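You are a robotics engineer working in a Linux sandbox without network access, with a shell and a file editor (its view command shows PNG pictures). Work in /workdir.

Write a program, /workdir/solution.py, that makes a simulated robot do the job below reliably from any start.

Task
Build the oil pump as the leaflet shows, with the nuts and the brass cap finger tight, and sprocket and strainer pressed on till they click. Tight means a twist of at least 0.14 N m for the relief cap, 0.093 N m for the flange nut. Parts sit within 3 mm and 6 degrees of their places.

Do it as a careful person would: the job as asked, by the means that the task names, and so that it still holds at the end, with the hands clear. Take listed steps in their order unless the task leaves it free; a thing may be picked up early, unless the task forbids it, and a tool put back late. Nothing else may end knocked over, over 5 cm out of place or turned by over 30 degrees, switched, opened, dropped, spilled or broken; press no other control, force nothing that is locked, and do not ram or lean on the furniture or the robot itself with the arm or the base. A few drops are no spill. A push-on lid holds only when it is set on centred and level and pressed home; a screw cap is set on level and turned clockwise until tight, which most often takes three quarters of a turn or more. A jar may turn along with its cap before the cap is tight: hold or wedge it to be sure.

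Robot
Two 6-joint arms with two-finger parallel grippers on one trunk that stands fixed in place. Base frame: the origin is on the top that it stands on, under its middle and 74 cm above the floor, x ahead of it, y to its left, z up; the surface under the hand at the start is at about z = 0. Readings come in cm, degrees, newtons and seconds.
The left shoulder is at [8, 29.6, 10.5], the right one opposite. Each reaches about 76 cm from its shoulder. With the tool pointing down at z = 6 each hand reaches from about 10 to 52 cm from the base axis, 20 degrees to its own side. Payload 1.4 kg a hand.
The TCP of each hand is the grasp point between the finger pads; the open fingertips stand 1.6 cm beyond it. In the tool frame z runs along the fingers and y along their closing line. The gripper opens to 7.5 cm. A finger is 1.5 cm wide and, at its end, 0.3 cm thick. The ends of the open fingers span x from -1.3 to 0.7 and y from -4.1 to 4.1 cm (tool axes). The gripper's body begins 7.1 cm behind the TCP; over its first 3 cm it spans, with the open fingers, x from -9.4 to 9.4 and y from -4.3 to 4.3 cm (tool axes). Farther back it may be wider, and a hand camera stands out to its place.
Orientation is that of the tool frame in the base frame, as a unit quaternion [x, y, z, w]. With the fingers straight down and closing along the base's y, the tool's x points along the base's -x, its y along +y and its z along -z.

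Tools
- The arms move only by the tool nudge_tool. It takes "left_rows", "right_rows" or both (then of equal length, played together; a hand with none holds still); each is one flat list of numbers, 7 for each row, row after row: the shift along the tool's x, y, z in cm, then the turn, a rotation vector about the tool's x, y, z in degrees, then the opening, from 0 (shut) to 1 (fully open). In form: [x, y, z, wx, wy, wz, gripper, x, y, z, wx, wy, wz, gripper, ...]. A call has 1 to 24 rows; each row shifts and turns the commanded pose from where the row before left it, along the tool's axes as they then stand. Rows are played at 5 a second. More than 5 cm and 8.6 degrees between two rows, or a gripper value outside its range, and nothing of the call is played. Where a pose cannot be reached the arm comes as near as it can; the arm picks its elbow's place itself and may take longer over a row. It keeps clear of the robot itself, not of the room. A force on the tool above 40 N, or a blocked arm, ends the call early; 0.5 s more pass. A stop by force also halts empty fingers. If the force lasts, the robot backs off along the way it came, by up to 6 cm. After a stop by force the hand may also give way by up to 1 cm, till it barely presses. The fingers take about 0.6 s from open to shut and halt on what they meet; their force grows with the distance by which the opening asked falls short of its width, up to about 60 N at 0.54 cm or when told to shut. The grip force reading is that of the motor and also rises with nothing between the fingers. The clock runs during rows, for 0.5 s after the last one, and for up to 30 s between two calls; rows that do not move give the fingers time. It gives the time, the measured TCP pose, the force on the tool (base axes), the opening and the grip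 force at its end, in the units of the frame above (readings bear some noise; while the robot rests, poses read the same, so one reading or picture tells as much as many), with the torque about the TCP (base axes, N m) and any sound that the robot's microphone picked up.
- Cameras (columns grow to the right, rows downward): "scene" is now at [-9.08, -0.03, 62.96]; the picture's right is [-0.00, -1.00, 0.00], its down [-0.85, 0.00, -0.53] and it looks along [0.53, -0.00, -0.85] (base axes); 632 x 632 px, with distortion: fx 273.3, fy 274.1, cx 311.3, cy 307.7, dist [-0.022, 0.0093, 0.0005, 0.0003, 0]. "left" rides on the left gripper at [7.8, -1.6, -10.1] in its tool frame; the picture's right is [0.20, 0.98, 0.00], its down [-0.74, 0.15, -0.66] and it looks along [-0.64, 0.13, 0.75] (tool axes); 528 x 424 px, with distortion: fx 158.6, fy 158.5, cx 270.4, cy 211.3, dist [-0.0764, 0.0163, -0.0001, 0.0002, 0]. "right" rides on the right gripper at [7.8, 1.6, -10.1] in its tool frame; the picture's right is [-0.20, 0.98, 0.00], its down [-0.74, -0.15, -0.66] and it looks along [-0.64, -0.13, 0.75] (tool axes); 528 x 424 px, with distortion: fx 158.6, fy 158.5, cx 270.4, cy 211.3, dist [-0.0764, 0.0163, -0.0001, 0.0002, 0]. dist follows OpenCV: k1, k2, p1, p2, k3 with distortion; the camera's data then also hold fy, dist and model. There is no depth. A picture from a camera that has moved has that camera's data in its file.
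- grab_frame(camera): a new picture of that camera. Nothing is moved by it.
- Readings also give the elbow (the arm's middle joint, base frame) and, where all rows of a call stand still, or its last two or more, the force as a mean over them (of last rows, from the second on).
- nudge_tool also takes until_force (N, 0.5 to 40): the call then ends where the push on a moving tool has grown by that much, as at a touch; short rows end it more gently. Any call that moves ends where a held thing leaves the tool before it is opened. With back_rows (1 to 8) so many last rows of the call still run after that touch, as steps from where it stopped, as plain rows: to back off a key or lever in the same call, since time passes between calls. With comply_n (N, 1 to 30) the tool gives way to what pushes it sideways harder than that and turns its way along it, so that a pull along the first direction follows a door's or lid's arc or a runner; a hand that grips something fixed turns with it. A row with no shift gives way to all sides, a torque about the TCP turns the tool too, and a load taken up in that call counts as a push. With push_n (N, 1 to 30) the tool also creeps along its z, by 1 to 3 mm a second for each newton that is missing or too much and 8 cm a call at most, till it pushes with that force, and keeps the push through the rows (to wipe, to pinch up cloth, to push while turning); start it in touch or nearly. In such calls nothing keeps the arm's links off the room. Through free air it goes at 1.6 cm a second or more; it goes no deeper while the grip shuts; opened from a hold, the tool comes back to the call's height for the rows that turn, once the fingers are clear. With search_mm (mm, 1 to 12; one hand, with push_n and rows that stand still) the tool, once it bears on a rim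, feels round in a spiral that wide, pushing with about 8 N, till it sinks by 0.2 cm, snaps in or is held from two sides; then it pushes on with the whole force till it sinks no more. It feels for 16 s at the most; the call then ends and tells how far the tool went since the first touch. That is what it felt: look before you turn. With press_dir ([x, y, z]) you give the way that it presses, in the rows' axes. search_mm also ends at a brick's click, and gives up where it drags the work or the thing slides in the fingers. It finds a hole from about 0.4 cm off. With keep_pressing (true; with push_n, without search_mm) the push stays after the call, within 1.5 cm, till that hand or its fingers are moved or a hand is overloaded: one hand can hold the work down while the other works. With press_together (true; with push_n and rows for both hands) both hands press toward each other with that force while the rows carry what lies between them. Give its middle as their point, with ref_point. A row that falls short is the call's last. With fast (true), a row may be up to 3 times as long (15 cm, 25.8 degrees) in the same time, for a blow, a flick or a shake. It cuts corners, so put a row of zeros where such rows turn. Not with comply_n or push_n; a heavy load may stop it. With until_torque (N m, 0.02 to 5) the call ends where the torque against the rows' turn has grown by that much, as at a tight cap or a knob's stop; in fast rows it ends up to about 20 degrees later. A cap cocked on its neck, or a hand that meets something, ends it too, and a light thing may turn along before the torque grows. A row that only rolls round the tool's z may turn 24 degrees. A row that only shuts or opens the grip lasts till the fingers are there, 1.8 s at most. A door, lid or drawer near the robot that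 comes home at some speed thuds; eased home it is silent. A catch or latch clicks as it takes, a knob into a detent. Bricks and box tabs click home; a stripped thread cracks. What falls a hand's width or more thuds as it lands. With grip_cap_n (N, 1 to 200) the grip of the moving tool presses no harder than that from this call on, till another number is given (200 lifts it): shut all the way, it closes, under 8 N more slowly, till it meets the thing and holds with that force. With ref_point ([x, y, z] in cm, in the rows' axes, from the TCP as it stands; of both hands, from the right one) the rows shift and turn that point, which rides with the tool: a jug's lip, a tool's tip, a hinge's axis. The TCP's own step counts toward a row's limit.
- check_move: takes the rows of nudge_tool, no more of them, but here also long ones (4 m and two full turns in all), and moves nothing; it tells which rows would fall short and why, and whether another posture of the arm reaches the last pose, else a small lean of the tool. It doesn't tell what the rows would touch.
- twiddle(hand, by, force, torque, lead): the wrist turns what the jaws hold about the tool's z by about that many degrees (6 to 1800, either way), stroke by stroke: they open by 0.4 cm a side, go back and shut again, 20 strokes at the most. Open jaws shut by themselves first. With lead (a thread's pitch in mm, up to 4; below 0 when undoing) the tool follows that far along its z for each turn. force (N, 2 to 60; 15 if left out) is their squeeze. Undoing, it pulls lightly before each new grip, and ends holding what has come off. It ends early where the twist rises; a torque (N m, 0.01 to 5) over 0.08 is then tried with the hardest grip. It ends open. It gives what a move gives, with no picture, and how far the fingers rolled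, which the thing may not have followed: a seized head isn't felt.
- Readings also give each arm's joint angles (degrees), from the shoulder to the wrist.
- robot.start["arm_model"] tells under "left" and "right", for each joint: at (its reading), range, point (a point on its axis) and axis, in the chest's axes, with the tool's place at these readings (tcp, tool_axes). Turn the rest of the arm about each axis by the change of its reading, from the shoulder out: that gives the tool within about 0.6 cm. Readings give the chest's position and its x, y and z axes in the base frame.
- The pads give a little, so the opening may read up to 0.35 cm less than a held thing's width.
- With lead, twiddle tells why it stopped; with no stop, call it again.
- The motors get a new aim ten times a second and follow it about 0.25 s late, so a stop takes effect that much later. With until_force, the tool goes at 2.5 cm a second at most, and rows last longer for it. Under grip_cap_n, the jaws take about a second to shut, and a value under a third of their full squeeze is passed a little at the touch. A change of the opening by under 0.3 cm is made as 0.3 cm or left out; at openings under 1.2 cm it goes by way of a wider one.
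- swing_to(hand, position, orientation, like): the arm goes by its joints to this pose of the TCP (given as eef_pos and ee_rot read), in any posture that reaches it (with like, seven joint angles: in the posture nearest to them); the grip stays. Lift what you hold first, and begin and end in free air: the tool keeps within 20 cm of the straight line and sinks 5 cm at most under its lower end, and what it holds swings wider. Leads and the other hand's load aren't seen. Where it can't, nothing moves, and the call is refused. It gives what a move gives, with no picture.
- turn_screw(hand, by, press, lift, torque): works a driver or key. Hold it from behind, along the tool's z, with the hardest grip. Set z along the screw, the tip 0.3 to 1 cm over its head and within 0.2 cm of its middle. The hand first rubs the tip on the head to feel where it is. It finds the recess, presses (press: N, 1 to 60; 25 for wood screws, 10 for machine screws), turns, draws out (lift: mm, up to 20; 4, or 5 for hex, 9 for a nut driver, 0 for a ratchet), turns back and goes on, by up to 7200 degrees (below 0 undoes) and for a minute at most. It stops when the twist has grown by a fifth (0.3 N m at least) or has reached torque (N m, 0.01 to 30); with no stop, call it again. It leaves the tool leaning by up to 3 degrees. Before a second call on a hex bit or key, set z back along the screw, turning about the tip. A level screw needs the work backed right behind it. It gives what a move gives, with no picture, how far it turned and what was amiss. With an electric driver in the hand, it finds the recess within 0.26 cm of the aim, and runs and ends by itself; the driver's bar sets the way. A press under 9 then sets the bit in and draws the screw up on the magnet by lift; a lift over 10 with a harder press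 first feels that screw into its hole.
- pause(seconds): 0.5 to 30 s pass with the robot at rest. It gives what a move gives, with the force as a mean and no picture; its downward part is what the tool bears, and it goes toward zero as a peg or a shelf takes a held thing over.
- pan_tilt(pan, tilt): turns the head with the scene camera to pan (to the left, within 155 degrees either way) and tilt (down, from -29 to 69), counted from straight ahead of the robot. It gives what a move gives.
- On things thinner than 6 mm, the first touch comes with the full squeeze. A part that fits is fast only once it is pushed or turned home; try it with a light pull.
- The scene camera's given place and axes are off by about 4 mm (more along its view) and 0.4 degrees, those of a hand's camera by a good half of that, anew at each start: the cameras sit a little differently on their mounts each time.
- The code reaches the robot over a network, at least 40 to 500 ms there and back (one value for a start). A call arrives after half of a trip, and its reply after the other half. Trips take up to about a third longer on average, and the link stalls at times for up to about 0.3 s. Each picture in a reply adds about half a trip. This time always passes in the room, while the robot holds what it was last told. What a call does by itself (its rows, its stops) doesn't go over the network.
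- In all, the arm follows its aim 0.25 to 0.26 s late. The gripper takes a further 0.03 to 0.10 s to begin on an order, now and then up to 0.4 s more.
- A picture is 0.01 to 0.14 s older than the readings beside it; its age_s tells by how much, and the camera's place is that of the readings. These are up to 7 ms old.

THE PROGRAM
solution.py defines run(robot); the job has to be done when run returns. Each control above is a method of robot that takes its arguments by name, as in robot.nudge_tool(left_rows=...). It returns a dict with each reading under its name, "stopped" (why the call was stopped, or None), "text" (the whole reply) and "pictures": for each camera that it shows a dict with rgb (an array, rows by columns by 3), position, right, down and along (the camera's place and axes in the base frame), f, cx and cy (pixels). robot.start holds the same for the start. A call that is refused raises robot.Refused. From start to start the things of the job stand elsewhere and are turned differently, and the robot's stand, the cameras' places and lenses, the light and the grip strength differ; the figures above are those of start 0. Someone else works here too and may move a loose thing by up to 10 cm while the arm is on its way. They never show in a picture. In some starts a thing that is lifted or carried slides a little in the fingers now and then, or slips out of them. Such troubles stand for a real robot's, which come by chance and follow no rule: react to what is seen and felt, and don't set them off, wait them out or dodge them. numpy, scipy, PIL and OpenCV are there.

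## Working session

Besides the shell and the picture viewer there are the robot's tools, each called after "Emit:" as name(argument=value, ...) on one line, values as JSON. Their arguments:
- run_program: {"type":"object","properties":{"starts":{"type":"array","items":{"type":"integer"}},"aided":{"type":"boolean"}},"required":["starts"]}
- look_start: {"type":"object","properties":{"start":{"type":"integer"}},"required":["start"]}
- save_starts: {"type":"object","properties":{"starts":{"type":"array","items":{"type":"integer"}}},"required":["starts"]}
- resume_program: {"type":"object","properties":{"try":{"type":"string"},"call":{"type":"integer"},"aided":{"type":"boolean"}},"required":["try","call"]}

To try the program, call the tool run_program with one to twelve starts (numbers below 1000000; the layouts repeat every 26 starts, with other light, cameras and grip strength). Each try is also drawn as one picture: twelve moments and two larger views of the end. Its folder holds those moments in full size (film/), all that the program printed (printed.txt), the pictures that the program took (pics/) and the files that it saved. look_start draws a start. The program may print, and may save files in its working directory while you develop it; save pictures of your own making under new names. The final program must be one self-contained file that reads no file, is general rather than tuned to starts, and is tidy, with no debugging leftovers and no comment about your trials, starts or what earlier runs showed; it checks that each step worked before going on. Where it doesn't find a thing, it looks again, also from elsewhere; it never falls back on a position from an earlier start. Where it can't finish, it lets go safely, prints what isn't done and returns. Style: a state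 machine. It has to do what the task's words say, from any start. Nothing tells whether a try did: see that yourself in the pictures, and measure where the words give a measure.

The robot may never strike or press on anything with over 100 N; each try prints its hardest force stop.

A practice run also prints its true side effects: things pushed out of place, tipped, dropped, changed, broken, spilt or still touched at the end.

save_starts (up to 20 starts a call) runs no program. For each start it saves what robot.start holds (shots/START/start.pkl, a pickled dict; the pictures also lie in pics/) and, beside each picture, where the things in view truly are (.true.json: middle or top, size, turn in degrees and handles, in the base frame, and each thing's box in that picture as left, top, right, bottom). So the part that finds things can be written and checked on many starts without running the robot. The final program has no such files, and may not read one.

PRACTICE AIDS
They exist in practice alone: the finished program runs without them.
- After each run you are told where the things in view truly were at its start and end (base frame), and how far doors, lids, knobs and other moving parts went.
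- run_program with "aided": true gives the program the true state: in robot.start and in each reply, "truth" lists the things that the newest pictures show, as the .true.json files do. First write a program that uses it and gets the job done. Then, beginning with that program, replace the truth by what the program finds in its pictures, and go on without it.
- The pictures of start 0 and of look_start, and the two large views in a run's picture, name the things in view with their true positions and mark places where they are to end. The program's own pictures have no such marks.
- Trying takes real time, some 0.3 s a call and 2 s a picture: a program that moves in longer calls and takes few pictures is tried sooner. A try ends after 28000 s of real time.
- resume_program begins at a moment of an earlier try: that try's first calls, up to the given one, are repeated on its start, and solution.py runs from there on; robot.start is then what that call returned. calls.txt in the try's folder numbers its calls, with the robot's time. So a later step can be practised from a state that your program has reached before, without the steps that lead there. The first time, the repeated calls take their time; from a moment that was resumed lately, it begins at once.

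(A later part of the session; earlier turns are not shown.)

```bash
cd /workdir && cat src/p4_view.py src/p5_find.py
```

```text
# ---------------------------------------------------------------------------
# Pictures, and fitting shapes to the edges in them
# ---------------------------------------------------------------------------

EDGE_CONTRAST = 5.0
DIRECTIONS = 12


class View:
    """A picture with its camera; pose takes the camera's frame to the base frame."""

    def __init__(self, picture):
        self.rgb = np.asarray(picture["rgb"])
        self.image = cv2.GaussianBlur(self.rgb.astype(np.float32), (0, 0), 0.6)
        self.image *= np.clip(150 / np.percentile(self.image[:len(self.image) * 3 // 5], 70), 0.8, 1.8)
        self.focal = np.array([picture["f"], picture.get("fy", picture["f"])])
        self.centre = np.array([picture["cx"], picture["cy"]]) - 0.5
        self.lens = np.array(picture.get("dist", np.zeros(5)), float)
        axes = np.column_stack([picture["right"], picture["down"], picture["along"]])
        self.pose = shift(picture["position"])
        self.pose[:3, :3] = Rotation.from_matrix(axes).as_matrix()
        self.usable = np.zeros(self.rgb.shape[:2], np.uint8)
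        self.usable[3:-3, 3:-3] = 1

    @property
    def eye(self):
        return self.pose[:3, 3]

    def project(self, points):
        local = (np.asarray(points, float) - self.eye) @ self.pose[:3, :3]
        depth = np.maximum(local[..., 2], 1e-3)
        x, y = (np.clip(local[..., k] / depth, -4, 4) for k in (0, 1))
        k1, k2, p1, p2, k3 = self.lens
        r2 = x * x + y * y
        gain = 1 + r2 * (k1 + r2 * (k2 + r2 * k3))
        bent = np.stack([x * gain + 2 * p1 * x * y + p2 * (r2 + 2 * x * x),
                         y * gain + p1 * (r2 + 2 * y * y) + 2 * p2 * x * y], -1)
        return bent * self.focal + self.centre

    def rays(self, pixels):
        flat = ((np.asarray(pixels, float) - self.centre) / self.focal).reshape(-1, 1, 2)
        flat = cv2.undistortPointsIter(flat, np.eye(3), self.lens, None, None, (cv2.TERM_CRITERIA_COUNT, 30, 0))
        return unit(np.c_[flat[:, 0], np.ones(len(flat))]) @ self.pose[:3, :3].T

    def on_level(self, pixels, height):
        rays = self.rays(pixels)
        return self.eye + rays * ((height - self.eye[2]) / np.minimum(rays[:, 2:], -1e-3))

    def sample(self, pixels, image=None, smooth=cv2.INTER_LINEAR):
        """Values of an image at pixels, which are given as an array of two dimensions or three."""
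        image = self.image if image is None else image
        grid = np.asarray(pixels, np.float32)
        if grid.size == 0:
            return np.zeros(grid.shape[:-1] + image.shape[2:], image.dtype)
        values = cv2.remap(image, grid.reshape(len(grid), -1, 2), None, smooth)
        return values.reshape(grid.shape[:-1] + image.shape[2:])

    def shows(self, pixels):
        return self.sample(pixels, self.usable, cv2.INTER_NEAREST) > 0

    @cached_property
    def colours(self):
        """How much greyer (less green), warmer (red against blue) and lighter each pixel is than the bench."""
        red, green, blue = np.moveaxis(np.log(self.image + 6), -1, 0)
        colours = np.stack([(red + blue) / 2 - green, red - blue, green], -1)
        bench = (np.abs(colours[..., 0] + 0.14) < 0.06) & (np.abs(colours[..., 1]) < 0.35) & (green > 4.2)
        return colours - (np.median(colours[bench], 0) if bench.sum() > 2000 else np.float32((-0.13, 0, 4.9)))

    @cached_property
    def foreground(self):
        """For each pixel the colour of the part that it may show, or -1 for the bare bench or the blue plate."""
        soft = cv2.GaussianBlur(np.log(self.image + 25), (0, 0), 0.7)
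        slope = np.hypot(*(contrast(cv2.Scharr(soft, -1, *order, scale=1 / 32)) for order in ((1, 0), (0, 1))))
        edges = slope > 0.022 + 3 * np.percentile(slope[self.usable > 0], 25)
        greyer, warmer, lighter = np.moveaxis(cv2.GaussianBlur(self.colours, (0, 0), 1), -1, 0)
        blue = warmer < -0.45
        marked = ~grown(~grown(edges, 2), 3) & ~grown(blue, 3)
        marked |= ~blue & ((np.abs(greyer) > 0.065) | (warmer > 0.3) | (lighter < -1.1))
        holes, _ = ndimage.label(~marked)
        marked |= np.bincount(holes.ravel())[holes] < 150
        colour = np.where(warmer < 0.4, GREY, np.where(greyer > 0.3 * warmer, RED, BRASS))
        return np.where(marked, colour, -1)

    def polygons(self, solid, pose):
        """Convex polygons, in whole pixels, that together cover a solid."""
        points = apply(pose, np.vstack(solid.pieces))
        ahead = unit(points - self.eye) @ self.pose[:3, 2] > 0.3
        pixels = np.round(self.project(points)).astype(np.int32)
        piece = np.repeat(np.arange(len(solid.pieces)), [len(piece) for piece in solid.pieces])
        return [cv2.convexHull(pixels[ahead & (piece == number)]) for number in np.unique(piece[ahead])]

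    def covered_by(self, shapes):
        mask = np.zeros_like(self.usable)
        for solid, pose in shapes:
            for polygon in self.polygons(solid, pose):
                cv2.fillConvexPoly(mask, polygon, 1)
        return mask > 0

    def leave_out(self, centres, radii):
        """Marks the pixels that some balls cover as not usable."""
        for centre, radius in zip(centres, radii):
            if (centre - self.eye) @ self.pose[:3, 2] > radius:
                rim = apply(shift(centre) @ turn(turn_between(UP, unit(centre - self.eye))),
                            np.c_[circle(1.1 * radius, corners=12), np.zeros(12)])
                cv2.fillConvexPoly(self.usable, cv2.convexHull(self.project(rim).clip(-9999, 9999).astype(np.int32)), 0)

    @cached_property
    def edge_distances(self):
        """For each of the directions, every pixel's distance from an edge whose normal points that way."""
        soft = cv2.GaussianBlur(self.image, (0, 0), 0.6)
        dx, dy = (cv2.Scharr(soft, -1, *order, scale=1 / 32) for order in ((1, 0), (0, 1)))
        xx, yy = contrast(dx) ** 2, contrast(dy) ** 2
        angle = np.arctan2(contrast(dx + dy) ** 2 - xx - yy, xx - yy) / 2
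        size = np.sqrt(xx + yy) * 100
        edges = cv2.Canny((size * np.cos(angle)).astype(np.int16), (size * np.sin(angle)).astype(np.int16),
                          70 * EDGE_CONTRAST, 130 * EDGE_CONTRAST, L2gradient=True) > 0
        sector = angle / np.pi * DIRECTIONS
        maps = [edges & (np.abs(wrap(sector - k, DIRECTIONS)) < 1.2) for k in range(DIRECTIONS)]
        maps = np.stack([cv2.distanceTransform((~m).astype(np.uint8), cv2.DIST_L2, 3) for m in maps])
        return np.minimum(maps, 100)


class Outline:
    """The edges of a solid as one view should show them."""

    def __init__(self, view, solid, pose, others=()):
        index = solid.edges_seen_from(apply(inverse(pose), view.eye))
        self.whole = len(index)
        index = index[view.shows(view.project(apply(pose, solid.points[index])))]
        for other, other_pose in others:
            back = inverse(other_pose)
            index = index[~other.hides(apply(back @ pose, solid.points[index]), apply(back, view.eye))]
        self.view, self.index = view, index
        self.points, self.along, self.dark_on_left = solid.points[index], solid.along[index], solid.dark_on_left[index]

    def place(self, pose):
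        """The points in the base frame, their pixels, and the edges' directions and normals there."""
        points = apply(pose, self.points)
        pixels = self.view.project(points)
        along = unit(self.view.project(points + 0.02 * self.along @ pose[:3, :3].T) - pixels)
        return points, pixels, along, along[:, ::-1] * (1, -1)

    def measure(self, pose, reach):
        """Looks across each edge for the picture's edge.

        Gives the points, the pixels that each moves across its edge per cm, the way
        to the edge in pixels, and a weight that is zero where there is none.
        """
        points, pixels, along, normals = self.place(pose)
        offsets = np.arange(-reach - 1.5, reach + 1.51, 0.5)
        lines = pixels[:, None] + offsets[:, None] * normals[:, None]
        profile = sum(self.view.sample(lines + side * along[:, None], smooth=cv2.INTER_CUBIC)
                      for side in (-0.8, 0, 0.8)) / 3
        change = profile[:, 2:] - profile[:, :-2]
        slope = contrast(change) * self.view.shows(lines[:, 1:-1])
        before, here, after = slope[:, :-2], slope[:, 1:-1], slope[:, 2:]
        strength = here ** 2 / (here ** 2 + EDGE_CONTRAST ** 2)
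        peaks = (here > before) & (here >= after) & (before > 0) & (after > 0)
        peaks[self.dark_on_left] &= change[self.dark_on_left, 1:-1].sum(-1) < 0
        merit = peaks * strength * here ** 0.3 * np.exp(-0.7 * (offsets[2:-2] / reach) ** 2)
        best = np.arange(len(points)), merit.argmax(1)
        bend = np.minimum(before[best] - 2 * here[best] + after[best], -1e-6)
        way = offsets[2:-2][best[1]] + 0.25 * np.clip((before[best] - after[best]) / bend, -1, 1)
        gain = np.stack([np.sum((self.view.project(points + step) - pixels) * normals, 1) / 0.01
                         for step in np.eye(3) * 0.01], 1)
        return points, gain, way, strength[best] * peaks[best]


def contrast(change):
    """The size of a colour difference, with hue counted more than brightness."""
    grey = change.mean(-1)
    return np.sqrt(grey ** 2 + 2.0 * np.sum((change - grey[..., None]) ** 2, -1))


def grown(mask, pixels):
    return cv2.dilate(mask.astype(np.uint8), np.ones((2 * pixels + 1,) * 2, np.uint8)) > 0


def covariance(doubt):
    return np.asarray(doubt, float) if np.ndim(doubt) == 2 else np.diag(np.square(doubt))


@dataclass
class Fit:
    pose: np.ndarray
    support: float
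    count: int
    doubt: np.ndarray


def fit(solid, pose, views, doubt, pivot=None, others=(), reaches=(4, 3, 2, 1.5, 1.5), expected=None):
    """Moves a solid (or one for each view) till its edges lie on those of the views.

    doubt tells how far it may be off the expected pose: along the axes of pivot in cm,
    then about them in degrees, or as a covariance. support is the share of its edges found.
    """
    shapes = solid if isinstance(solid, list) else [solid] * len(views)
    expected = pose if expected is None else expected
    pivot = shift(expected[:3, 3]) if pivot is None else pivot
    back = inverse(pivot)
    stiffness = np.linalg.inv(covariance(doubt))
    information, support, count = stiffness, 0.0, 0
    for round_, reach in enumerate(reaches):
        if round_ % 2 == 0:
            outlines = [Outline(view, shape, pose, others) for view, shape in zip(views, shapes)]
            outlines = [outline for outline in outlines if len(outline.points) > 3]
        if not outlines:
            return Fit(pose, 0.0, 0, covariance(doubt))
        measured = [outline.measure(pose, reach) for outline in outlines]
        points, gain, way, weight = (np.concatenate(column) for column in zip(*measured))
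        gain = gain @ pivot[:3, :3]
        slopes = np.c_[gain, np.radians(np.cross(apply(back, points), gain))]
        strayed = straying(pivot, pose @ inverse(expected) @ pivot)
        step = np.zeros(6)
        for scale in np.array([1.0, 0.6, 0.4, 0.3, 0.3]) * reach:
            trust = weight / (1 + ((way - slopes @ step) / scale) ** 2) ** 2 / max(1.0, reach / 2) ** 2
            information = slopes.T @ (slopes * trust[:, None]) + stiffness
            step = np.linalg.solve(information, slopes.T @ (trust * way) - stiffness @ strayed)
        pose = pivot @ shift(step[:3]) @ turn(step[3:]) @ back @ pose
        support, count = float(np.mean(weight * np.exp(-((way - slopes @ step) / 0.9) ** 2))), len(way)
    return Fit(pose, support, count, np.linalg.inv(information))


def search(solid, pose, view, doubt, pivot=None, others=(), tries=3000, keep=4):
    """The few distinct poses, within about twice the doubt, whose edges lie nearest to those of the view."""
    outline = Outline(view, solid, pose, others)
    if len(outline.points) < 4:
        return [pose]
    random = np.random.default_rng(0)
    pivot = shift(pose[:3, 3]) if pivot is None else pivot
    local = inverse(pivot) @ pose
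    some = random.permutation(len(outline.points))[:120]
    ends = apply(local, np.r_[outline.points[some], outline.points[some] + 0.05 * outline.along[some]])
    limit = np.array(view.usable.shape[::-1]) - 1

    def distances(steps):
        turns = pivot[:3, :3] @ Rotation.from_rotvec(steps[:, 3:], degrees=True).as_matrix()
        placed = ends @ turns.transpose(0, 2, 1) + apply(pivot, steps[:, :3])[:, None]
        pixels, ahead = np.split(view.project(placed), 2, axis=1)
        along = ahead - pixels
        sector = np.round(np.arctan2(-along[..., 0], along[..., 1]) / np.pi * DIRECTIONS).astype(int)
        cell = np.clip(np.round(pixels).astype(int), 0, limit)
        return pixels, view.edge_distances[sector % DIRECTIONS, cell[..., 1], cell[..., 0]]

    scale = np.linalg.cholesky(covariance(doubt)).T
    steps = random.normal(size=(tries, 6)) @ scale
    pixels, gaps = distances(steps)
    scatter = float(np.median(np.linalg.norm(pixels - pixels.mean(0), axis=-1)))
    for share, survivors in ((0.3, 30), (0.15, 16), (0.07, 8), (0.0, keep)):
        tolerance = max(1.2, share * scatter)
        merit = np.mean(1 / (1 + (gaps / tolerance) ** 2), 1)
        best = []
        while len(best) < survivors and merit.max() > 0:
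            best.append(merit.argmax())
            merit[np.abs(pixels[:, :12] - pixels[best[-1], :12]).mean((1, 2)) < max(1.0, tolerance / 3)] = 0
        steps = steps[best]
        if share:
            brood = np.repeat(steps, tries // 3 // len(steps), 0)
            steps = np.r_[steps, brood + random.normal(size=brood.shape) @ scale * share]
            pixels, gaps = distances(steps)
    return [pivot @ shift(step[:3]) @ turn(step[3:]) @ local for step in steps]
# ---------------------------------------------------------------------------
# Finding things in pictures
# ---------------------------------------------------------------------------

CHANCE_SUPPORT = 0.3
DBG = []


def patches(mask, least):
    """The outlines, in pixels, of the connected patches of a mask."""
    outlines, _ = cv2.findContours(mask.astype(np.uint8), cv2.RETR_LIST, cv2.CHAIN_APPROX_NONE)
    return [outline[:, 0] for outline in outlines if -cv2.contourArea(outline, oriented=True) > least]


def best_fit(solid, poses, view, doubt, pivot=None, others=(), tries=3000):
    """The best fit of a solid near any of some poses."""
    fits = [fit(solid, start, [view], doubt, pivot, others, expected=pose)
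            for pose in poses for start in search(solid, pose, view, doubt, pivot, others, tries, 1 + tries // 1000)]
    return max(fits, key=lambda found: found.support, default=None)


def find_body(view):
    """The pump body's pose, starting from its blue plate, which may show in two pieces."""
    pieces = [view.on_level(outline, PLATE_TOP)[:, :2].astype(np.float32)
              for outline in patches(view.colours[..., 1] < -0.5, 30)]
    plates = []
    for pair in itertools.combinations_with_replacement([p for p in pieces if np.abs(p).max() < 90], 2):
        middle, sides, angle = cv2.minAreaRect(np.vstack(pair))
        plate = shift(*middle, 0) @ turn_z(angle + 90 * (sides[0] < sides[1]))
        plates.append((length(np.subtract((max(sides), min(sides)), PLATE_SIZE)), plate))
    poses = [plate @ turn_z(angle) @ shift(-PLATE_MIDDLE[0], -PLATE_MIDDLE[1], 0)
             for misfit, plate in sorted(plates, key=lambda entry: entry[0])[:2] if misfit < 4 for angle in (0, 180)]
    found = best_fit(BODY, poses, view, (0.8, 0.8, 0.01, 0.01, 0.01, 4))
    return found.pose if found and found.support > 0.5 else None


def find_leaflet(view, body):
    """The pose of the leaflet: a light sheet somewhere behind the pump, with darker things all round it."""
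    greyer, _, lighter = np.moveaxis(view.colours, -1, 0)
    votes = cv2.blur(np.where((greyer > 0.05) & (lighter > -0.1), 1, -1).astype(np.float32) * view.usable, (5, 5))
    foot, head = (ring[:2] for ring in LEAFLET_SHEET.rings())
    across, up = (share[:, None] for share in combinations(*[np.r_[-0.06, np.linspace(0.04, 0.96, 14), 1.06]] * 2))
    points = foot[0] + across * (foot[1] - foot[0]) + up * (head[0] - foot[0])
    weights = np.where(np.maximum(np.abs(across - 0.5), np.abs(up - 0.5)) < 0.5, 1, -2)
    x, y, heading = combinations(np.arange(-20, 21, 1.5), np.arange(6, 30, 1.5), np.arange(-20, 21, 4))
    poses = body @ shift(x, y, 0) @ turn_z(heading)
    best = np.argmax(view.sample(view.project(apply(poses, points)), votes) @ weights)
    found = best_fit(LEAFLET, [poses[best]], view, (1.0, 1.0, 0.6, 0.4, 0.4, 3), others=[(BODY, body)])
    foot = view.on_level([view.project(found.pose[:3, 3])], 0)[0]
    return shift(foot) @ turn_z(bearing(found.pose[:3, 0])) if found.support > 0.65 else None


def resting_pivot(solid, pose):
    """A level frame in the middle of a part; if the part lies, x runs along it."""
    return shift(apply(pose, solid.middle)) @ turn_z(bearing(pose[:3, 2]))


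def resting_doubt(kind, pose, place, heading):
    if 20 < tilt_of(pose) < 160:
        return covariance((place, place, 0.12, 3, 4, heading))
    return covariance((place, place, 0.06, 0.3, 0.3, heading if kind.period else 0.1))


def landed(view, pixel, kind, pose, shapes):
    """A resting pose, moved along the line of sight through a pixel onto whatever is there."""
    middle = apply(pose, kind.solid.middle)
    feet = view.on_level([pixel], np.arange(7.0, -0.01, -0.1)[:, None] + middle[2]) - middle[2] * UP
    borne = np.any([solid.contains(apply(inverse(place), feet - 0.06 * UP)) for solid, place in shapes], 0)
    return shift(feet[np.argmax(borne | (feet[:, 2] < 0.05))] - middle * (1, 1, 0)) @ pose


def match_silhouette(view, solid, pose, votes, corner):
    """The greatest sum of votes under a solid's silhouette, and the shift in pixels that gives it."""
    polygons = view.polygons(solid, pose) or [np.zeros((1, 1, 2), np.int32)]
    left, top, wide, high = cv2.boundingRect(np.vstack(polygons))
    if max(wide, high) > len(votes):
        return 0.0, np.zeros(2)
    template = np.zeros((high, wide), np.float32)
    for polygon in polygons:
        cv2.fillConvexPoly(template, polygon - (left, top), 1)
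    skip = np.maximum((len(votes) - np.array([wide, high])) // 2 - len(votes) // 6, 0)
    sums = cv2.matchTemplate(votes[skip[1]:len(votes) - skip[1], skip[0]:len(votes) - skip[0]], template, cv2.TM_CCORR)
    _, best, _, place = cv2.minMaxLoc(sums)
    return best, corner + skip + place - (left, top)


def guesses(view, blob, unseen, kinds, shapes):
    """Kinds and poses whose silhouette is like a blob of pixels, each with how like it is, up to 1."""
    left, top, wide, high = cv2.boundingRect(blob.astype(np.uint8))
    centre, size = np.array([left + wide // 2, top + high // 2]), max(wide, high) * 3 // 2 + 6
    found = []
    for kind in kinds:
        own = blob & (view.foreground == kind.colour)
        if np.sum(~grown(~own, 1)) < 0.1 * blob.sum():
            continue
        votes = np.where(own, 1, np.where(unseen | (view.foreground >= 0), -0.1, -1)).astype(np.float32)
        votes = cv2.getRectSubPix(votes, (2 * size + 1,) * 2, centre.astype(float))
        for poses in kind.resting_poses:
            poses = landed(view, centre, kind, poses[0], shapes) @ inverse(poses[0]) @ poses
            sums, offsets = zip(*(match_silhouette(view, kind.solid, pose, votes, centre - size) for pose in poses))
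            picked = []
            for k in np.argsort(sums)[::-1]:
                if sums[k] > 0.88 * max(sums) and all(abs(wrap(k - other, len(sums))) > 1 for other in picked):
                    picked.append(k)
            found += [(sums[k] / own.sum(), kind, landed(view, centre + offsets[k], kind, poses[k], shapes))
                      for k in picked[:8]]
    best = max((guess[0] for guess in found), default=0)
    return [guess for guess in found if guess[0] > 0.7 * best > 0]


def identify(views, blob, unseen, kinds, shapes):
    """The part that best explains a blob in the first view and the edges there in all of them, or None."""
    options = [(-np.inf, None)]
    for likeness, kind, pose in guesses(views[0], blob, unseen, kinds, shapes):
        solid, pivot = kind.solid, resting_pivot(kind.solid, pose)
        first = best_fit(solid, [pose], views[0], resting_doubt(kind, pose, 0.15 + solid.radius / 20, 8), pivot, shapes, 1000)
        fits = [first] + [best_fit(solid, [first.pose], view, resting_doubt(kind, pose, 0.2, 2), pivot, shapes, 300)
                          for view in views[1:] if first.support > 0.3]
        count = sum(found.count for found in fits)
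        support = sum(found.support * found.count for found in fits) / (count + 1)
        merit = likeness ** 2 * (support - CHANCE_SUPPORT) * count * solid.spacing
        DBG.append((kind.name, round(float(tilt_of(pose))), round(float(likeness), 2), [round(f.support, 2) for f in fits], count, round(float(merit), 1)))
        if support > 0.45 - 0.2 * likeness:
            options.append((merit * (1.0 if round(tilt_of(pose)) == kind.tilts[0] else 0.9),
                            Thing(solid, first.pose, kind, support)))
    return max(options, key=lambda option: option[0])[1]


def hidden_by(view, shapes, margin):
    """The pixels that cannot be used, or that show known shapes or come within a margin of them."""
    nudges = shift(*circle(margin, corners=4).T, 0)
    shapes = [(BODY_BUT_BLUE if solid is BODY else solid, nudge @ pose) for solid, pose in shapes for nudge in nudges]
    return grown(view.covered_by(shapes) | (view.usable == 0), 2)


def blobs(view, unseen):
    """Yields the blobs that stand out from the bench and have the size of parts, each with its place."""
    mask = grown(~grown(unseen | (view.foreground < 0), 1), 1)
    _, labels, stats, centres = cv2.connectedComponentsWithStats(mask.astype(np.uint8))
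    for label in 1 + np.argsort(-stats[1:, cv2.CC_STAT_AREA]):
        place = view.on_level([centres[label]], 1.2)[0]
        distance, depth = length(place - view.eye), (place - view.eye) @ view.pose[:3, 2]
        if 1.2 < stats[label, cv2.CC_STAT_AREA] * depth ** 3 / distance / np.prod(view.focal) < 250:
            yield labels == label, place


def find_parts(views, place, radius, kinds, shapes):
    """The parts that lie within a radius of a place, apart from the known shapes."""
    parts, shapes = [], list(shapes)
    unseen = hidden_by(views[0], shapes, 0.35)
    for _ in range(8):
        blob = next((blob for blob, spot in blobs(views[0], unseen) if length((spot - place)[:2]) < radius), None)
        if blob is None:
            break
        DBG.append(None)
        part = identify(views, blob, unseen, kinds, shapes)
        if part:
            parts.append(part)
            shapes.append((part.solid, part.pose))
            blob = grown(views[0].covered_by(shapes[-1:]), 4)
        unseen |= blob
    return parts
```

```bash
cd /workdir && cat src/p6_arm.py src/p7_bench.py
```

```text
# ---------------------------------------------------------------------------
# An arm. Its readings come from its motors, so it learns how far the hand lies
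# off them from the pictures that its camera takes of the pump body.
# ---------------------------------------------------------------------------

class Setback(Exception):
    """A step did not work out."""


class NoWay(Setback):
    """An arm cannot get to where it should go."""


class Tightened(Setback):
    """A turning hand was stopped by the twist that it met."""


ROW_SHIFT, ROW_TURN, ROWS_IN_CALL = 4.0, 8.0, 24
HAND_MIDDLE = (-4.4, 0.0, -11.0)
SAG = np.array([0, 0.011, 0, 0.038, 0.06, 0])
SLACK = np.array([0.12, 0, 0, 0, 0.03, 0.065])
JOINT_STIFFNESS = np.radians([80, 80, 80, 10, 10, 10])
# The errors: of the six joints' zeros, of the root's place and tilt, and of the hand in the present posture.
ZEROS, ROOT, POSTURE = slice(0, 6), slice(6, 11), slice(11, 17)
ERROR_MEAN = np.r_[np.zeros(6), 0, 0, -0.35, 0, -0.8, np.zeros(6)]
ERROR_SPREAD = np.r_[1.2, 0.6, 0.9, 2.0, 1.8, 2.6, 1.0, 0.6, 0.2, 0.25, 0.3, 0.05, 0.05, 0.05, 0.2, 0.2, 0.2]


class Arm:
    def __init__(self, robot, readings, name):
        self.robot, self.readings, self.name, self.side = robot, readings, name, SIDE[name]
        self.mount = camera_mount(self.side)
        self.errors, self.doubt = ERROR_MEAN.copy(), covariance(ERROR_SPREAD)
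        self.slack = np.zeros(6)
        self.aim = self.joints
        self.opening = FULL_OPENING
        self.load = None
        self.heard_click = False
        self.knows_aim = True

    @property
    def joints(self):
        tool = shift(self.readings[self.name + "_eef_pos"])
        tool[:3, :3] = Rotation.from_quat(self.readings[self.name + "_ee_rot"]).as_matrix()
        solved = joints_for(self.side, tool)
        read = np.delete(self.readings[self.name + "_joint angles"], 2)
        return solved if np.abs(solved - read).max() < 3 else read

    @property
    def width(self):
        return self.readings[self.name + "_grip_width"]

    @property
    def pose(self):
        return self.pose_at(self.joints + self.slack)

    @property
    def goal(self):
        return self.pose_at(self.aim + self.slack)

    @property
    def load_pose(self):
        return self.pose @ self.load.pose

    @property
    def is_parked(self):
        return length(self.aim - PARKED) < 1

    def _frames(self, errors):
        root = errors[ROOT]
        return (shift(root[:3]) @ turn_about(arm_root(self.side), (*root[3:], 0)),
                shift(errors[POSTURE][:3]) @ turn(errors[POSTURE][3:]))

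    def _sag(self, joints):
        return -SAG * joint_motions(self.side, joints, HAND_MIDDLE)[..., 2]

    def pose_at(self, joints, errors=None):
        """Where the tool truly is at these motor angles."""
        errors = self.errors if errors is None else errors
        root, hand = self._frames(errors)
        return root @ link_frames(self.side, joints + errors[ZEROS] + self._sag(joints))[6] @ hand

    def joints_at(self, pose):
        """The motor angles that truly bring the tool to a pose, or to each of many."""
        root, hand = self._frames(self.errors)
        joints = joints_for(self.side, inverse(root) @ pose @ inverse(hand)) - self.errors[ZEROS]
        return joints - self._sag(joints)

    def balls_at(self, joints, opening, load=None):
        carried = np.zeros((0, 4)) if load is None else load.balls()
        centres, radii = arm_balls(self.side, joints + self.errors[ZEROS] + self._sag(joints), opening, carried)
        return apply(self._frames(self.errors)[0], centres), radii

    def follow(self, waypoints, pace=ROW_SHIFT, **options):
        """Moves through motor angles, by at most pace cm a row."""
        path = [self.aim]
        for waypoint in np.clip(waypoints, JOINT_LEAST, JOINT_MOST):
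            if np.isnan(waypoint).any():
                raise Setback(f"the {self.name} arm is too short")
            poses = link_frames(self.side, np.linspace(path[-1], waypoint, 9))[6]
            steps = inverse(poses[:-1]) @ poses[1:]
            size = max(np.linalg.norm(steps[:, :3, 3], axis=1).max() / pace,
                       np.linalg.norm(turn_of(steps), axis=1).max() / (ROW_TURN * (3 if "fast" in options else 1)))
            path.extend(np.linspace(path[-1], waypoint, int(8 * size) + 2)[1:])
        for first in range(0, len(path) - 1, ROWS_IN_CALL):
            self._play(np.array(path[first:first + ROWS_IN_CALL + 1]), options)

    def _play(self, path, options):
        poses = link_frames(self.side, path)[6]
        steps = inverse(poses[:-1]) @ poses[1:]
        rows = np.c_[steps[:, :3, 3], turn_of(steps), np.full(len(steps), self.opening / FULL_OPENING)]
        before = self.joints
        reply = self.robot.nudge_tool(**{self.name + "_rows": rows.ravel().tolist()}, **options)
        self.readings.update(reply)
        after = self.joints
        passed = np.where(np.abs(path[1:] - path[-1]) > 0.6, path[1:], after)
        for change in np.diff(np.vstack([before, passed, after]), axis=0):
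            self.slack = np.clip(self.slack - change, -SLACK, SLACK)
        self._forget_posture(np.abs(after - before).sum())
        self.heard_click |= any(sound in str(reply.get("heard")) for sound in ("snap", "click"))
        fell_short = "out of reach" in reply["text"]
        self.knows_aim &= not fell_short
        self.aim = after if reply["stopped"] or fell_short else path[-1]
        if "torque grew" in str(reply["stopped"]):
            raise Tightened
        if reply["stopped"] or fell_short:
            raise Setback(f"the {self.name} arm: {reply['stopped'] or 'a move fell short'}")

    def renew_aim(self):
        """Gives the motors a known aim again after a move that fell short."""
        tool = link_frames(self.side, self.aim)[6]
        self.knows_aim = True
        self.readings.update(self.robot.swing_to(
            hand=self.name, position=tool[:3, 3].tolist(), orientation=Rotation.from_matrix(tool[:3, :3]).as_quat().tolist(),
            like=list(self.readings[self.name + "_joint angles"])))

    def _forget_posture(self, travel):
        kept = np.ones(len(self.errors))
        kept[POSTURE] = math.exp(-0.1 - travel / 60)
        self.errors = self.errors * kept
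        self.doubt = self.doubt * np.outer(kept, kept) + covariance(ERROR_SPREAD * np.sqrt(1 - kept ** 2))

    def move(self, *poses, pace=ROW_SHIFT, **options):
        """Moves the tool's goal through poses along straight lines."""
        line = [self.goal]
        for pose in poses:
            start, step = line[-1], difference(line[-1], pose)
            number = int(max(length(step[:3]) / pace, length(step[3:]) / (3 * ROW_TURN)) * 1.03) + 1
            line += [moved(start, step * (k + 1) / number) for k in range(number)]
        self.follow(self.joints_at(np.array(line[1:])) - self.slack, pace, **options)

    def settle(self, pose, within=0.05, tries=5, point=(0, 0, 0)):
        """Corrects for the joints' friction till a point of the tool is where the pose puts it."""
        for _ in range(tries):
            miss = apply(pose, point) - apply(self.pose, point)
            if length(miss * (1, 1, 0.5)) < within and length(difference(self.pose, pose)[3:]) < 1.0:
                return
            wanted = self.joints_at(pose)
            needed = wanted - self.joints - self.slack
            wanted += np.where(np.abs(needed) > 0.04, np.sign(needed) * SLACK, -self.slack)
            lag = self.aim - self.joints
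            self.follow([wanted + np.clip(np.where((lag * needed < 0) & (np.abs(needed) > 0.1), 0, lag), -2, 2)])

    def bear_down(self, point, force):
        """Aims the motors so that a point of the tool, which rests on something, presses straight down."""
        joints = self.joints
        torques = -force * joint_motions(self.side, joints, point)[:, 2] / 100
        self.follow([joints + torques / JOINT_STIFFNESS], 0.6)

    def relax(self):
        self.follow([self.joints])

    def set_opening(self, opening, **options):
        self.opening = float(np.clip(opening, 0, FULL_OPENING))
        self.follow([self.aim], **options)

    def _picture(self):
        view = View(self.robot.grab_frame(camera=self.name)["pictures"][self.name])
        view.pose = self.mount
        view.usable[int(view.centre[1] + 0.3 * view.focal[1]):] = 0
        return view

    def look(self):
        """A picture from the hand's camera, with the hand's own parts left out."""
        view = self._picture()
        for layer, _ in fingers(round(self.width, 1)).layers:
            corners = np.vstack(layer.rings())
            if layer.low == FINGER[0][0]:
                corners = np.r_[corners, corners - (0, 0, 1.7)]
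            cv2.fillConvexPoly(view.usable, cv2.convexHull(np.round(view.project(corners)).astype(np.int32)), 0)
        view.usable = cv2.erode(view.usable, np.ones((3, 3), np.uint8))
        view.pose = self.pose @ self.mount
        return view

    def find_camera(self):
        """Finds how the camera sits on the hand from pictures of the fingers."""
        views, shapes = [], []
        for opening in (FULL_OPENING, 1.2, 3.4):
            self.set_opening(opening)
            views.append(self._picture())
            shapes.append(fingers(round(self.width, 2)))
        found = fit(shapes, np.eye(4), views, (0.17, 0.17, 0.17, 0.12, 0.12, 0.12), shift(views[0].eye),
                    reaches=(6, 5, 3, 2, 1.5, 1.5))
        if found.support > 0.4:
            self.mount = inverse(found.pose) @ self.mount

    def _slopes(self, frame):
        """How a thing would seem to stray, along and about a frame's axes, with each of the errors."""
        joints, tool = self.joints + self.slack, self.pose
        return np.column_stack([straying(frame, tool @ inverse(self.pose_at(joints, self.errors + 0.01 * nudge)) @ frame)
                                for nudge in np.eye(len(self.errors))]) / 0.01

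    def doubt_about(self, frame):
        """The covariance with which a thing in a frame may seem to stray, for all that the arm knows."""
        slopes = self._slopes(frame)
        return slopes @ self.doubt @ slopes.T

    def take_bearings(self, view, body, others=()):
        """Learns from where the pump body shows in a fresh view, and corrects the view's pose."""
        tool, slopes = self.pose, self._slopes(body)
        doubt = slopes @ self.doubt @ slopes.T
        found = fit(BODY, body, [view], doubt, body, others)
        if found.support < 0.62 or np.trace(doubt[:3, :3]) > 0.1:
            found = max(found, best_fit(BODY, [body], view, doubt, body, others), key=lambda one: one.support)
        if found.support < 0.5 or found.count < 80:
            return False
        gain = self.doubt @ slopes.T @ np.linalg.inv(doubt)
        self.errors = self.errors + gain @ straying(body, found.pose)
        self.doubt = self.doubt - gain @ (doubt - found.doubt) @ gain.T
        self.errors += gain @ (straying(body, found.pose) - straying(body, tool @ inverse(self.pose) @ body))
        view.pose = self.pose @ self.mount
        return True
# ---------------------------------------------------------------------------
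# The bench: what stands on it, and ways for the arms between those things
# ---------------------------------------------------------------------------

ROOM_ON_THE_WAY, LEAST_ROOM = 1.5, 0.6
CRUISING_HEIGHT = 6.0
WORKPLACE = np.array([56.0, 35.0])


class Bench:
    def __init__(self, arms):
        self.arms = arms
        self.body = None
        self.feet = [Thing(ARM_FOOT, shift(arm_root(arm.side) * (1, 1, 0))) for arm in arms]
        self.fixed = [Thing(POLE_FOOT, np.eye(4))]
        self.bounds = [Thing(POLE, np.eye(4))]
        self.loose = []
        self.setbacks = 0

    def shapes(self, *but):
        return [thing.shape for thing in self.fixed + self.loose if thing not in but]

    def in_workplace(self, points):
        return np.all(np.abs(apply(inverse(self.body.pose), points)[..., :2]) < WORKPLACE, -1)

    def room_at(self, points, *but):
        """How far some points are from the nearest thing."""
        return np.min([thing.solid.distance(apply(inverse(thing.pose), points))
                       for thing in self.fixed + self.loose + self.feet if thing not in but], 0)

    def clearance(self, arm, joints, opening, load=None, ignore=()):
        """How near the arm comes to anything at each of some sets of motor angles, up to a few cm."""
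        centres, radii = arm.balls_at(np.atleast_2d(np.nan_to_num(joints)), opening, load)
        radii = np.broadcast_to(radii, centres.shape[:-1])
        gaps = np.minimum(centres[..., 2] - radii, 3.0)
        upper_arm = unit(centres[:, 1:2] - centres[:, :1])
        from_upper_arm = np.linalg.norm(np.cross(centres - centres[:, :1], upper_arm), axis=-1) - radii - 4.5
        gaps[:, LINK_BALLS:] = np.minimum(gaps, from_upper_arm)[:, LINK_BALLS:]
        for thing in self.fixed + self.loose + self.feet + self.bounds:
            near = np.linalg.norm(centres - thing.middle, axis=-1) - radii < thing.solid.radius + 3.0
            near[:, :UPPER_ARM_BALLS] &= thing not in self.feet
            if thing not in ignore and near.any():
                distance = thing.solid.distance(apply(inverse(thing.pose), centres[near]))
                gaps[near] = np.minimum(gaps[near], distance - radii[near])
        for other in self.arms:
            if other is not arm:
                places, sizes = other.balls_at(PARKED, FULL_OPENING)
                distance, nearest = cKDTree(places).query(centres, distance_upper_bound=14)
                gaps = np.minimum(gaps, distance - np.r_[sizes, 0][nearest] - radii - 1.5)
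        return np.where(np.isnan(joints).any(-1), -np.inf, gaps.min(1))

    def route(self, arm, goal):
        """Waypoints, as motor angles, for a way to the goal that passes over the parts and clear of everything."""
        ends, opening = np.array([arm.aim, goal]), arm.width if arm.load else max(arm.width, arm.opening)
        room_at_ends = self.clearance(arm, ends, opening, arm.load)
        tools = link_frames(arm.side, ends)[6]
        centres, radii = arm.balls_at(ends, opening, arm.load)
        climbs = np.maximum(CRUISING_HEIGHT - (centres[..., 2] - radii).min(1), 0)

        def is_clear(a, b, room, widening=0.1):
            path = np.linspace(a, b, int(np.abs(b - a) @ (1, 1, 1, 0.5, 0.4, 0.3) / 2.5) + 3)
            away = np.abs(path[:, None] - ends).max(-1)
            needed = np.minimum((room_at_ends - 0.15 + widening * away).min(1), room)
            return np.all(self.clearance(arm, path, opening, arm.load) >= needed)

        @lru_cache
        def above(end, rise, room):
            """The nearest posture above an end that has room all round and a clear way to it, or else the end."""
            frame = shift(tools[end, :3, 3]) @ turn_z(arm.side * ends[end, 0])
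            out, aside, lean = combinations((0, -2, -5, -9, -14, 3, 7), (0, -3, 3, -7, 7), (0, 10, -10, 20, 35))
            poses = frame @ shift(out, aside, climbs[end] + rise) @ turn_y(-lean) @ inverse(frame) @ tools[end]
            postures = joints_for(arm.side, poses[np.argsort(np.hypot(out, aside) + np.abs(lean) / 8)])
            postures = postures[ease(postures) > min(0, ease(ends[end]) - 1)]
            postures = postures[self.clearance(arm, postures, opening, arm.load) > room][:40]
            return next((joints for widening in (0.1, 0.025, 0) for joints in postures
                         if is_clear(ends[end], joints, room, widening)), ends[end])

        for room, share, rise in itertools.product((ROOM_ON_THE_WAY, LEAST_ROOM), (0, 0.3, 0.6, 1.0), (0, 3, 7, 12)):
            first, last = above(0, rise, room), above(1, rise, room)
            inner = [joints + share * np.r_[0, (DRAWN_IN - joints)[1:5], 0] for joints in (first, last)]
            for way in ([first, np.mean(inner, 0), last], [first, *inner, last]) if share else ([first, last],):
                if all(is_clear(a, b, room) for a, b in zip(way, way[1:])):
                    return [b for a, b in zip([ends[0], *way], way) if min(length(b - a), length(b - goal)) > 0.1] + [goal]
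        raise NoWay(f"the {arm.name} arm has no free way")

    def park(self, *but):
        for arm in self.arms:
            if arm not in but and not arm.is_parked:
                arm.follow(self.route(arm, PARKED))

    def travel(self, arm, goal):
        """Takes the arm to a pose, with the other one parked."""
        self.park(arm)
        joints = arm.joints_at(goal)
        if not ease(joints) > -1:
            raise Setback(f"the {arm.name} arm does not reach its goal")
        arm.follow(self.route(arm, joints), 2.5 if arm.load else ROW_SHIFT)
        if not arm.knows_aim:
            arm.renew_aim()
```

```bash
cd /workdir && cat src/p8_plan.py src/p90_lookout.py
```

```text
# ---------------------------------------------------------------------------
# Choosing a hand and a grip that serve both where a part lies and where it goes
# ---------------------------------------------------------------------------

STAND_OFF, TURNING_STAND_OFF = 3.5, 3.0
LEAST_EASE = 4.0
LOOK_AHEAD, LOOKING_HEIGHT = 14, 9.5
HANDOVER = np.array([30.0, 0.0, 0.0])
FINGERTIP = np.array([0.15, 0.0, 1.5])
SLIDING_WAY = 7.0
LIFT = shift(0, 0, 2.0)


def pad_point(depth):
    return np.array([0.1 - 0.25 * depth, 0.0, 1.05 - depth])


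def backed_off(tool, distance=STAND_OFF):
    return tool @ shift(0, 0, -distance)


@lru_cache(maxsize=None)
def grips(kind):
    """The tool's poses in a part's frame that grip it, with the width and the merit of each."""
    found = []
    for hold, lean, depth in itertools.product(kind.holds, np.arange(-180, 180, 7.5), (0, 0.35, 0.8, 1.3)):
        tool = turn_y(-lean) @ POINTING_DOWN @ shift(-pad_point(depth))
        tools = shift(hold.offset, 0, hold.height) @ turn_z(np.array(hold.sides)) @ tool
        balls = np.vstack([finger_balls(hold.width + 0.2), hand_balls(0, hold.width)])
        way_in = backed_off(tools[0], np.linspace(-0.1, STAND_OFF, 8))
        if np.all(kind.solid.distance(apply(way_in, balls[:, :3])) > balls[:, 3]):
            merit = hold.merit + 1.5 * min(depth, 0.8) - abs(lean - 8) / 12
            found += [(tool, hold.width, merit) for tool in tools]
    return tuple(np.array(column) for column in zip(*found))


def comfort(arm, *tools):
    """How well the arm takes up each of some tool poses, and further ones that go with them."""
    joints = arm.joints_at(tools[0])
    spare = ease(joints)
    for more in tools[1:]:
        able = spare > LEAST_EASE
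        spare[able] = np.minimum(spare[able], ease(arm.joints_at(more[able])) + LEAST_EASE / 2)
    merit = np.minimum(spare, 15) / 8 - np.abs(joints[..., 4] - 90) / 25 - (joints[..., 5] / 80) ** 2
    merit -= np.maximum(15 - np.linalg.norm(tools[0][..., :2, 3] - arm_root(arm.side)[:2], axis=-1), 0)
    return np.where(spare > LEAST_EASE, merit, -np.inf)


@dataclass
class Grasp:
    arm: Arm
    tool: np.ndarray
    width: float
    opening: float
    target: np.ndarray
    merit: float


def free_opening(bench, arm, tool, width, thing):
    """The widest useful opening with which the hand can go in to a thing or out from it, or None."""
    way = arm.joints_at(np.r_[backed_off(tool, np.linspace(0, STAND_OFF, 4)), [LIFT @ tool]])
    for spare in (1.8, 1.1, 0.6):
        if all(bench.clearance(arm, way, width + extra, ignore=[thing]).min() > 0.05 for extra in (spare, 0)):
            return min(width + spare, FULL_OPENING)
    return None


def choose_grasp(bench, thing, targets, arms, stations=(), start=None):
    """The best grasp that takes a thing, or would from a start, to a target and the stations by it; or None.

    After setbacks it is less particular about which is the best, so that it does not try the same again.
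    """
    tools, widths, merits = grips(thing.kind)
    merits = merits + np.random.default_rng(bench.setbacks).normal(0, min(bench.setbacks / 4, 1), len(merits))
    options = []
    for arm in arms:
        picks = (thing.pose if start is None else start) @ tools
        taking = merits + comfort(arm, picks, backed_off(picks), LIFT @ picks)
        for width in np.unique(widths):
            some = np.flatnonzero(np.isfinite(taking) & (widths == width) & (picks[:, 2, 2] < -0.3))
            some = some[bench.clearance(arm, arm.joints_at(picks[some]), width + 0.6, ignore=[thing]) > 0.05]
            places = targets @ tools[some, None]
            further = [targets @ station @ tools[some, None] for station in stations]
            total = taking[some, None] + 1.5 * comfort(arm, places, LIFT @ places, backed_off(places), *further)
            order = np.argsort(-total, axis=None)[:np.isfinite(total).sum()]
            options += itertools.islice(
                (Grasp(arm, tools[some[g]], width, opening, targets[t], total[g, t])
                 for g, t in clear_ones(bench, arm, places, order, width + 0.6, thing)
                 for opening in [free_opening(bench, arm, picks[some[g]], width, thing)]
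                 if opening and all(free_opening(bench, arm, ends[g, t], width, thing) for ends in (places, *further[1:]))), 1)
    return max(options, key=lambda grasp: grasp.merit, default=None)


def clear_ones(bench, arm, tools, order, opening, thing):
    """Yields, in the given order, the indices of those tool poses at which the arm touches nothing."""
    for first in range(0, min(len(order), 6000), 150):
        index = np.unravel_index(order[first:first + 150], tools.shape[:-2])
        clear = bench.clearance(arm, arm.joints_at(tools[index]), opening, ignore=[thing]) > 0.05
        yield from np.transpose(index)[clear]


def choose_relay(bench, thing, seats, arms, stations):
    """A grasp that lays a thing elsewhere on the bench, if possible so that a hand can take it to a seat from there."""
    if not choose_grasp(bench, thing, thing.pose[None], arms):
        return None
    tilt = float(tilt_of(thing.pose))
    spin = turn_y(-tilt) @ turn_z(-bearing(thing.pose[:3, 2])) @ shift(-thing.middle) @ thing.pose
    spots = np.column_stack(combinations(np.arange(14, 55, 3.0), np.arange(-40, 57, 3.0), [0.5]))
    spots = spots[bench.in_workplace(spots) & (bench.room_at(spots, thing) > 4)]
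    outline = apply(inverse(thing.pose), thing.balls()[:, :3])
    fallback, tried = None, []
    for spot, rest in itertools.product(sorted(spots, key=lambda spot: length(spot - HANDOVER)), thing.kind.tilts):
        if rest > tilt + 10 or len(tried) > 20 or any(rest == other and length(spot - near) < 8 for near, other in tried):
            continue
        poses = turn_z(np.array(ALL_ROUND)) @ turn_y(rest) @ spin
        poses = shift(*spot[:2], -apply(poses[0], thing.solid.corners)[:, 2].min()) @ poses
        poses = poses[bench.room_at(apply(poses, outline), thing).min(1) > 2]
        if len(poses) < 4:
            continue
        tried.append((spot, rest))
        for _ in range(8 if rest or thing.kind is LID else 2):
            grasp = choose_grasp(bench, thing, poses, arms) if len(poses) else None
            if grasp is None:
                break
            if choose_grasp(bench, thing, seats, bench.arms, stations, grasp.target):
                return grasp
            change = np.linalg.norm(turn_of(poses @ inverse(grasp.target)), axis=1)
            if fallback is None and length(difference(thing.pose, grasp.target) * (1, 1, 1, 0.2, 0.2, 0.2)) > 12:
                fallback = grasp
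            poses = poses[change > 20]
    return fallback


def choose_slide(bench, thing, seats, arms, stations):
    """A touch of the shut fingers' tips on top of a thing that slides it to where a hand can grip it; or None."""
    leans, rolls = combinations(np.arange(0, 71, 10), (0, 90, -90))
    ways = np.c_[circle(SLIDING_WAY, corners=16), np.zeros(16)]
    for way in sorted(ways, key=lambda way: length(thing.middle + way - HANDOVER)):
        slides = shift(np.linspace(0, way, 8))
        target = slides[-1] @ thing.pose
        room = bench.room_at(apply(slides, thing.balls()[:, :3]), thing).min(1)
        if room.min() < min(room[0], 1) - 0.1 or not choose_grasp(bench, thing, target[None], bench.arms, start=target):
            continue
        options = []
        for arm, hold in itertools.product(arms, thing.kind.holds):
            point = apply(thing.pose, (hold.offset, 0, hold.height))
            near = [z for x, y, z in apply(thing.pose, thing.solid.points) if math.dist((x, y), point[:2]) < 1.2]
            tools = (shift(*point[:2], max(near, default=point[2])) @ turn_z(bearing(point - arm_root(arm.side)))
                     @ turn_y(-leans) @ POINTING_DOWN @ turn_z(rolls) @ shift(-FINGERTIP))
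            merits = comfort(arm, tools, LIFT @ tools, slides[-1] @ tools) - leans / 10 + hold.merit
            options += [Grasp(arm, inverse(thing.pose) @ tool, 0.0, 0.0, target, merit) for tool, merit in zip(tools, merits)
                        if np.isfinite(merit) and bench.clearance(arm, arm.joints_at(slides @ tool), 0, ignore=[thing]).min() > 0.2]
        if options:
            return max(options, key=lambda grasp: grasp.merit)
    return None


def choose_turning(bench, thing, seat):
    """A grasp for turning a part about its seat, and the headings between which the hand can turn it."""
    tools, widths, merits = grips(thing.kind)
    headings = np.arange(0, 720, 5)
    options = []
    for arm, k in itertools.product(bench.arms, np.flatnonzero((tools[:, 1, 1] > 0.99) & (tools[:, 2, 2] < -0.7))):
        places = seat @ turn_z(headings) @ tools[k]
        opening = widths[k] * 1.16 + 0.8
        free = np.isfinite(comfort(arm, places, shift(0, 0, TURNING_STAND_OFF) @ places))
        free[free] = bench.clearance(arm, arm.joints_at(places[free]), opening, ignore=[thing]) > 0.2
        for run, in ndimage.find_objects(ndimage.label(free)[0]):
            least, most = headings[run][[0, -1]]
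            merit = merits[k] + min(most - least, 195) / 30 - (180 - tilt_of(tools[k])) / 10 - arm.is_parked / 2
            if most - least >= 70:
                options.append((Grasp(arm, tools[k], widths[k], opening, seat, merit), least, most))
    if not options:
        raise Setback(f"no hand has room to turn the {thing.kind.name}")
    return max(options, key=lambda option: option[0].merit)


def viewpoints(bench, point, arms, used=()):
    """Yields arms and tool poses, the best first, whose camera sees a point from other sides than the used eyes."""
    distances, turns, pitches = combinations((20, 23, 30, 40), np.arange(-75, 76, 15), np.arange(-15, 56, 5))
    probes = np.r_[np.c_[circle(2.0, *point[:2], corners=4), np.full(4, point[2])], [point + 3 * UP]]
    screens = [thing for thing in bench.fixed + bench.loose + bench.feet if 4 < length(thing.middle - point) < 35]
    options = []
    for arm in arms:
        headings = bearing(point - arm_root(arm.side)) + turns
        cameras = shift(point) @ turn_z(headings) @ turn_y(-pitches - LOOK_AHEAD) @ shift(0, 0, distances)
        tools = cameras @ turn_y(LOOK_AHEAD) @ POINTING_DOWN @ shift(-arm.mount[:3, 3])
        merits = comfort(arm, tools) - np.abs(turns) / 30 - np.abs(pitches - 18) / 10 - distances / 3 - arm.is_parked
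        for eye in used:
            merits -= np.maximum(45 - np.abs(wrap(headings - bearing(point - eye))), 0) / 8
        some = np.flatnonzero(np.isfinite(merits) & (tools[:, 2, 3] > LOOKING_HEIGHT))
        some = some[bench.clearance(arm, arm.joints_at(tools[some]), FULL_OPENING) > ROOM_ON_THE_WAY]
        for k in some[np.argsort(-merits[some])[:60]]:
            sight = probes + np.linspace(0.02, 0.7, 24)[:, None, None] * (cameras[k, :3, 3] - probes)
            hidden = sum(thing.solid.contains(apply(inverse(thing.pose), sight)).any(0) for thing in screens)
            options.append((merits[k] - 6 * np.mean(hidden > 0), arm, tools[k]))
    for _, arm, tool in sorted(options, key=lambda option: -option[0]):
        yield arm, tool
# ---------------------------------------------------------------------------
# Looking: from the head for leads, then from a hand to tell what lies there
# ---------------------------------------------------------------------------

HEAD_TILT = 54
INSPECTED_RADIUS = 5.0
RACKS = ((LARGE_RACK, shift(-26.06, 4.06, 0)), (SMALL_RACK, shift(26.0, 4.3, 0)))


class Lookout:
    def __init__(self, robot, bench):
        self.robot, self.bench = robot, bench
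        self.leads, self.visited = [], []

    def overview(self, pan):
        self.robot.pan_tilt(pan=pan, tilt=HEAD_TILT)
        view = View(self.robot.grab_frame(camera="scene")["pictures"]["scene"])
        for arm in self.bench.arms:
            view.leave_out(*arm.balls_at(arm.joints, FULL_OPENING))
        return view

    def find_fixtures(self):
        """Finds the pump body, the racks that flank it and the leaflet, with the arms swung aside if need be."""
        bench = self.bench
        for swing, pan in itertools.product((0, -35, 30), (20, -20, 55)):
            for arm in bench.arms:
                arm.follow([PARKED + (swing, 0, 0, 0, 0, 0)])
            body = find_body(self.overview(pan))
            view = self.overview(pan if body is None else bearing(body[:3, 3]))
            body = find_body(view)
            leaflet = None if body is None else find_leaflet(view, body)
            if leaflet is not None:
                bench.body = Thing(BODY, body)
                bench.fixed += [bench.body, Thing(LEAFLET, leaflet), *(Thing(rack, body @ pose) for rack, pose in RACKS)]
                bench.bounds.append(Thing(BACK_WALL, body))
                return
        raise Setback("the pump body and the leaflet are not to be seen")

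    def look(self, arm, bearings_within=28.0):
        """A view from a hand, which takes its bearings from the pump body if that is near."""
        view, body = arm.look(), self.bench.body
        if length(view.eye - body.middle) < bearings_within:
            carried = [(arm.load.solid, arm.load_pose)] if arm.load else []
            arm.take_bearings(view, body.pose, self.bench.shapes(body) + carried)
        return view

    def face(self, point, arms, used=()):
        """Brings a hand's camera before a point; gives its arm, or None if no arm gets there."""
        for arm, tool in itertools.islice(viewpoints(self.bench, point, arms, used), 0, 12, 4):
            arm.opening = FULL_OPENING
            try:
                self.bench.travel(arm, tool)
                return arm
            except NoWay:
                continue
        return None

    def walk_round_body(self, arm):
        """Lets an arm take its bearings from three sides."""
        eyes = []
        while len(eyes) < 3 and self.face(self.bench.body.middle, [arm], eyes):
            eyes.append(self.look(arm, np.inf).eye)

    def fixtures(self):
        return [thing.shape for thing in self.bench.fixed + self.bench.feet]

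    def note_leads(self, view, reach):
        """Notes the places of blobs that no known thing explains; gives the mask of what is hidden."""
        unseen = hidden_by(view, self.fixtures(), 0.6) | hidden_by(view, [thing.shape for thing in self.bench.loose], 1.2)
        self.leads += [place for _, place in blobs(view, unseen)
                       if self.bench.in_workplace(place) and length(place - view.eye) < reach]
        return unseen

    def inspect(self, place, arms, kinds):
        """Finds out anew, from two sides, what lies at a place. Gives the arm that looked, and the parts."""
        bench, parts = self.bench, []
        self.visited.append(place)
        arm = self.face(place, arms)
        if arm is None:
            return None, parts
        views = [self.look(arm)]
        self.refit_racks(views[0], place)
        if any(length((spot - place)[:2]) < INSPECTED_RADIUS
               for _, spot in blobs(views[0], hidden_by(views[0], self.fixtures(), 0.35))):
            if self.face(place, [arm], [views[0].eye]):
                views.append(self.look(arm))
            parts = find_parts(views, place, INSPECTED_RADIUS, [kind for kind in KINDS if kind in kinds], self.fixtures())
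        bench.loose = parts + [thing for thing in bench.loose
                               if length((thing.middle - place)[:2]) > INSPECTED_RADIUS - 2
                               and all(length(thing.middle - part.middle) > 2.2 for part in parts)]
        self.note_leads(views[0], 35)
        return arm, parts

    def refit_racks(self, view, place):
        for thing in self.bench.fixed:
            if thing.solid in (LARGE_RACK, SMALL_RACK) and length(thing.middle - place) < thing.solid.radius + 8:
                found = best_fit(thing.solid, [thing.pose], view, (0.5, 0.5, 0.02, 0.02, 0.02, 0.7),
                                 others=self.bench.shapes(thing), tries=1000)
                if found.support > 0.5 and found.count > 60:
                    thing.pose = found.pose

    def missing(self, kinds):
        """Those of the kinds, some of which may be listed more than once, that are not known to lie about."""
        return Counter(kinds) - Counter(thing.kind for thing in self.bench.loose)

    def search(self, kinds):
        """Follows up all leads, and then looks over the whole workplace, till parts of these kinds are known."""
        bench = self.bench
        bench.park()
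        self.leads, self.visited = [], []
        view = self.overview(bearing(bench.body.middle))
        unseen = self.note_leads(view, np.inf)
        sweep = apply(bench.body.pose, np.column_stack(combinations(np.arange(-48, 49, 16), (-26, -12, 2, 16), [1.2])))
        hidden = view.sample(view.project(sweep), cv2.blur(unseen.astype(np.float32), (41, 41)))
        sweep = list(sweep[np.argsort(-hidden)])
        sweep[10:10] = [thing.middle for thing in sorted(bench.loose, key=lambda thing: thing.support)]
        while self.missing(kinds) and sweep:
            self.leads = [lead for lead in self.leads
                          if all(length((lead - place)[:2]) > 2.5 for place in self.visited)
                          and all(length((lead - thing.middle)[:2]) > max(2.0, thing.solid.radius * 0.7)
                                  for thing in bench.loose)]
            last = self.visited[-1] if self.visited else bench.body.middle
            self.inspect(min(self.leads, key=lambda lead: length(lead - last)) if self.leads else sweep.pop(0),
                         bench.arms, kinds)
```

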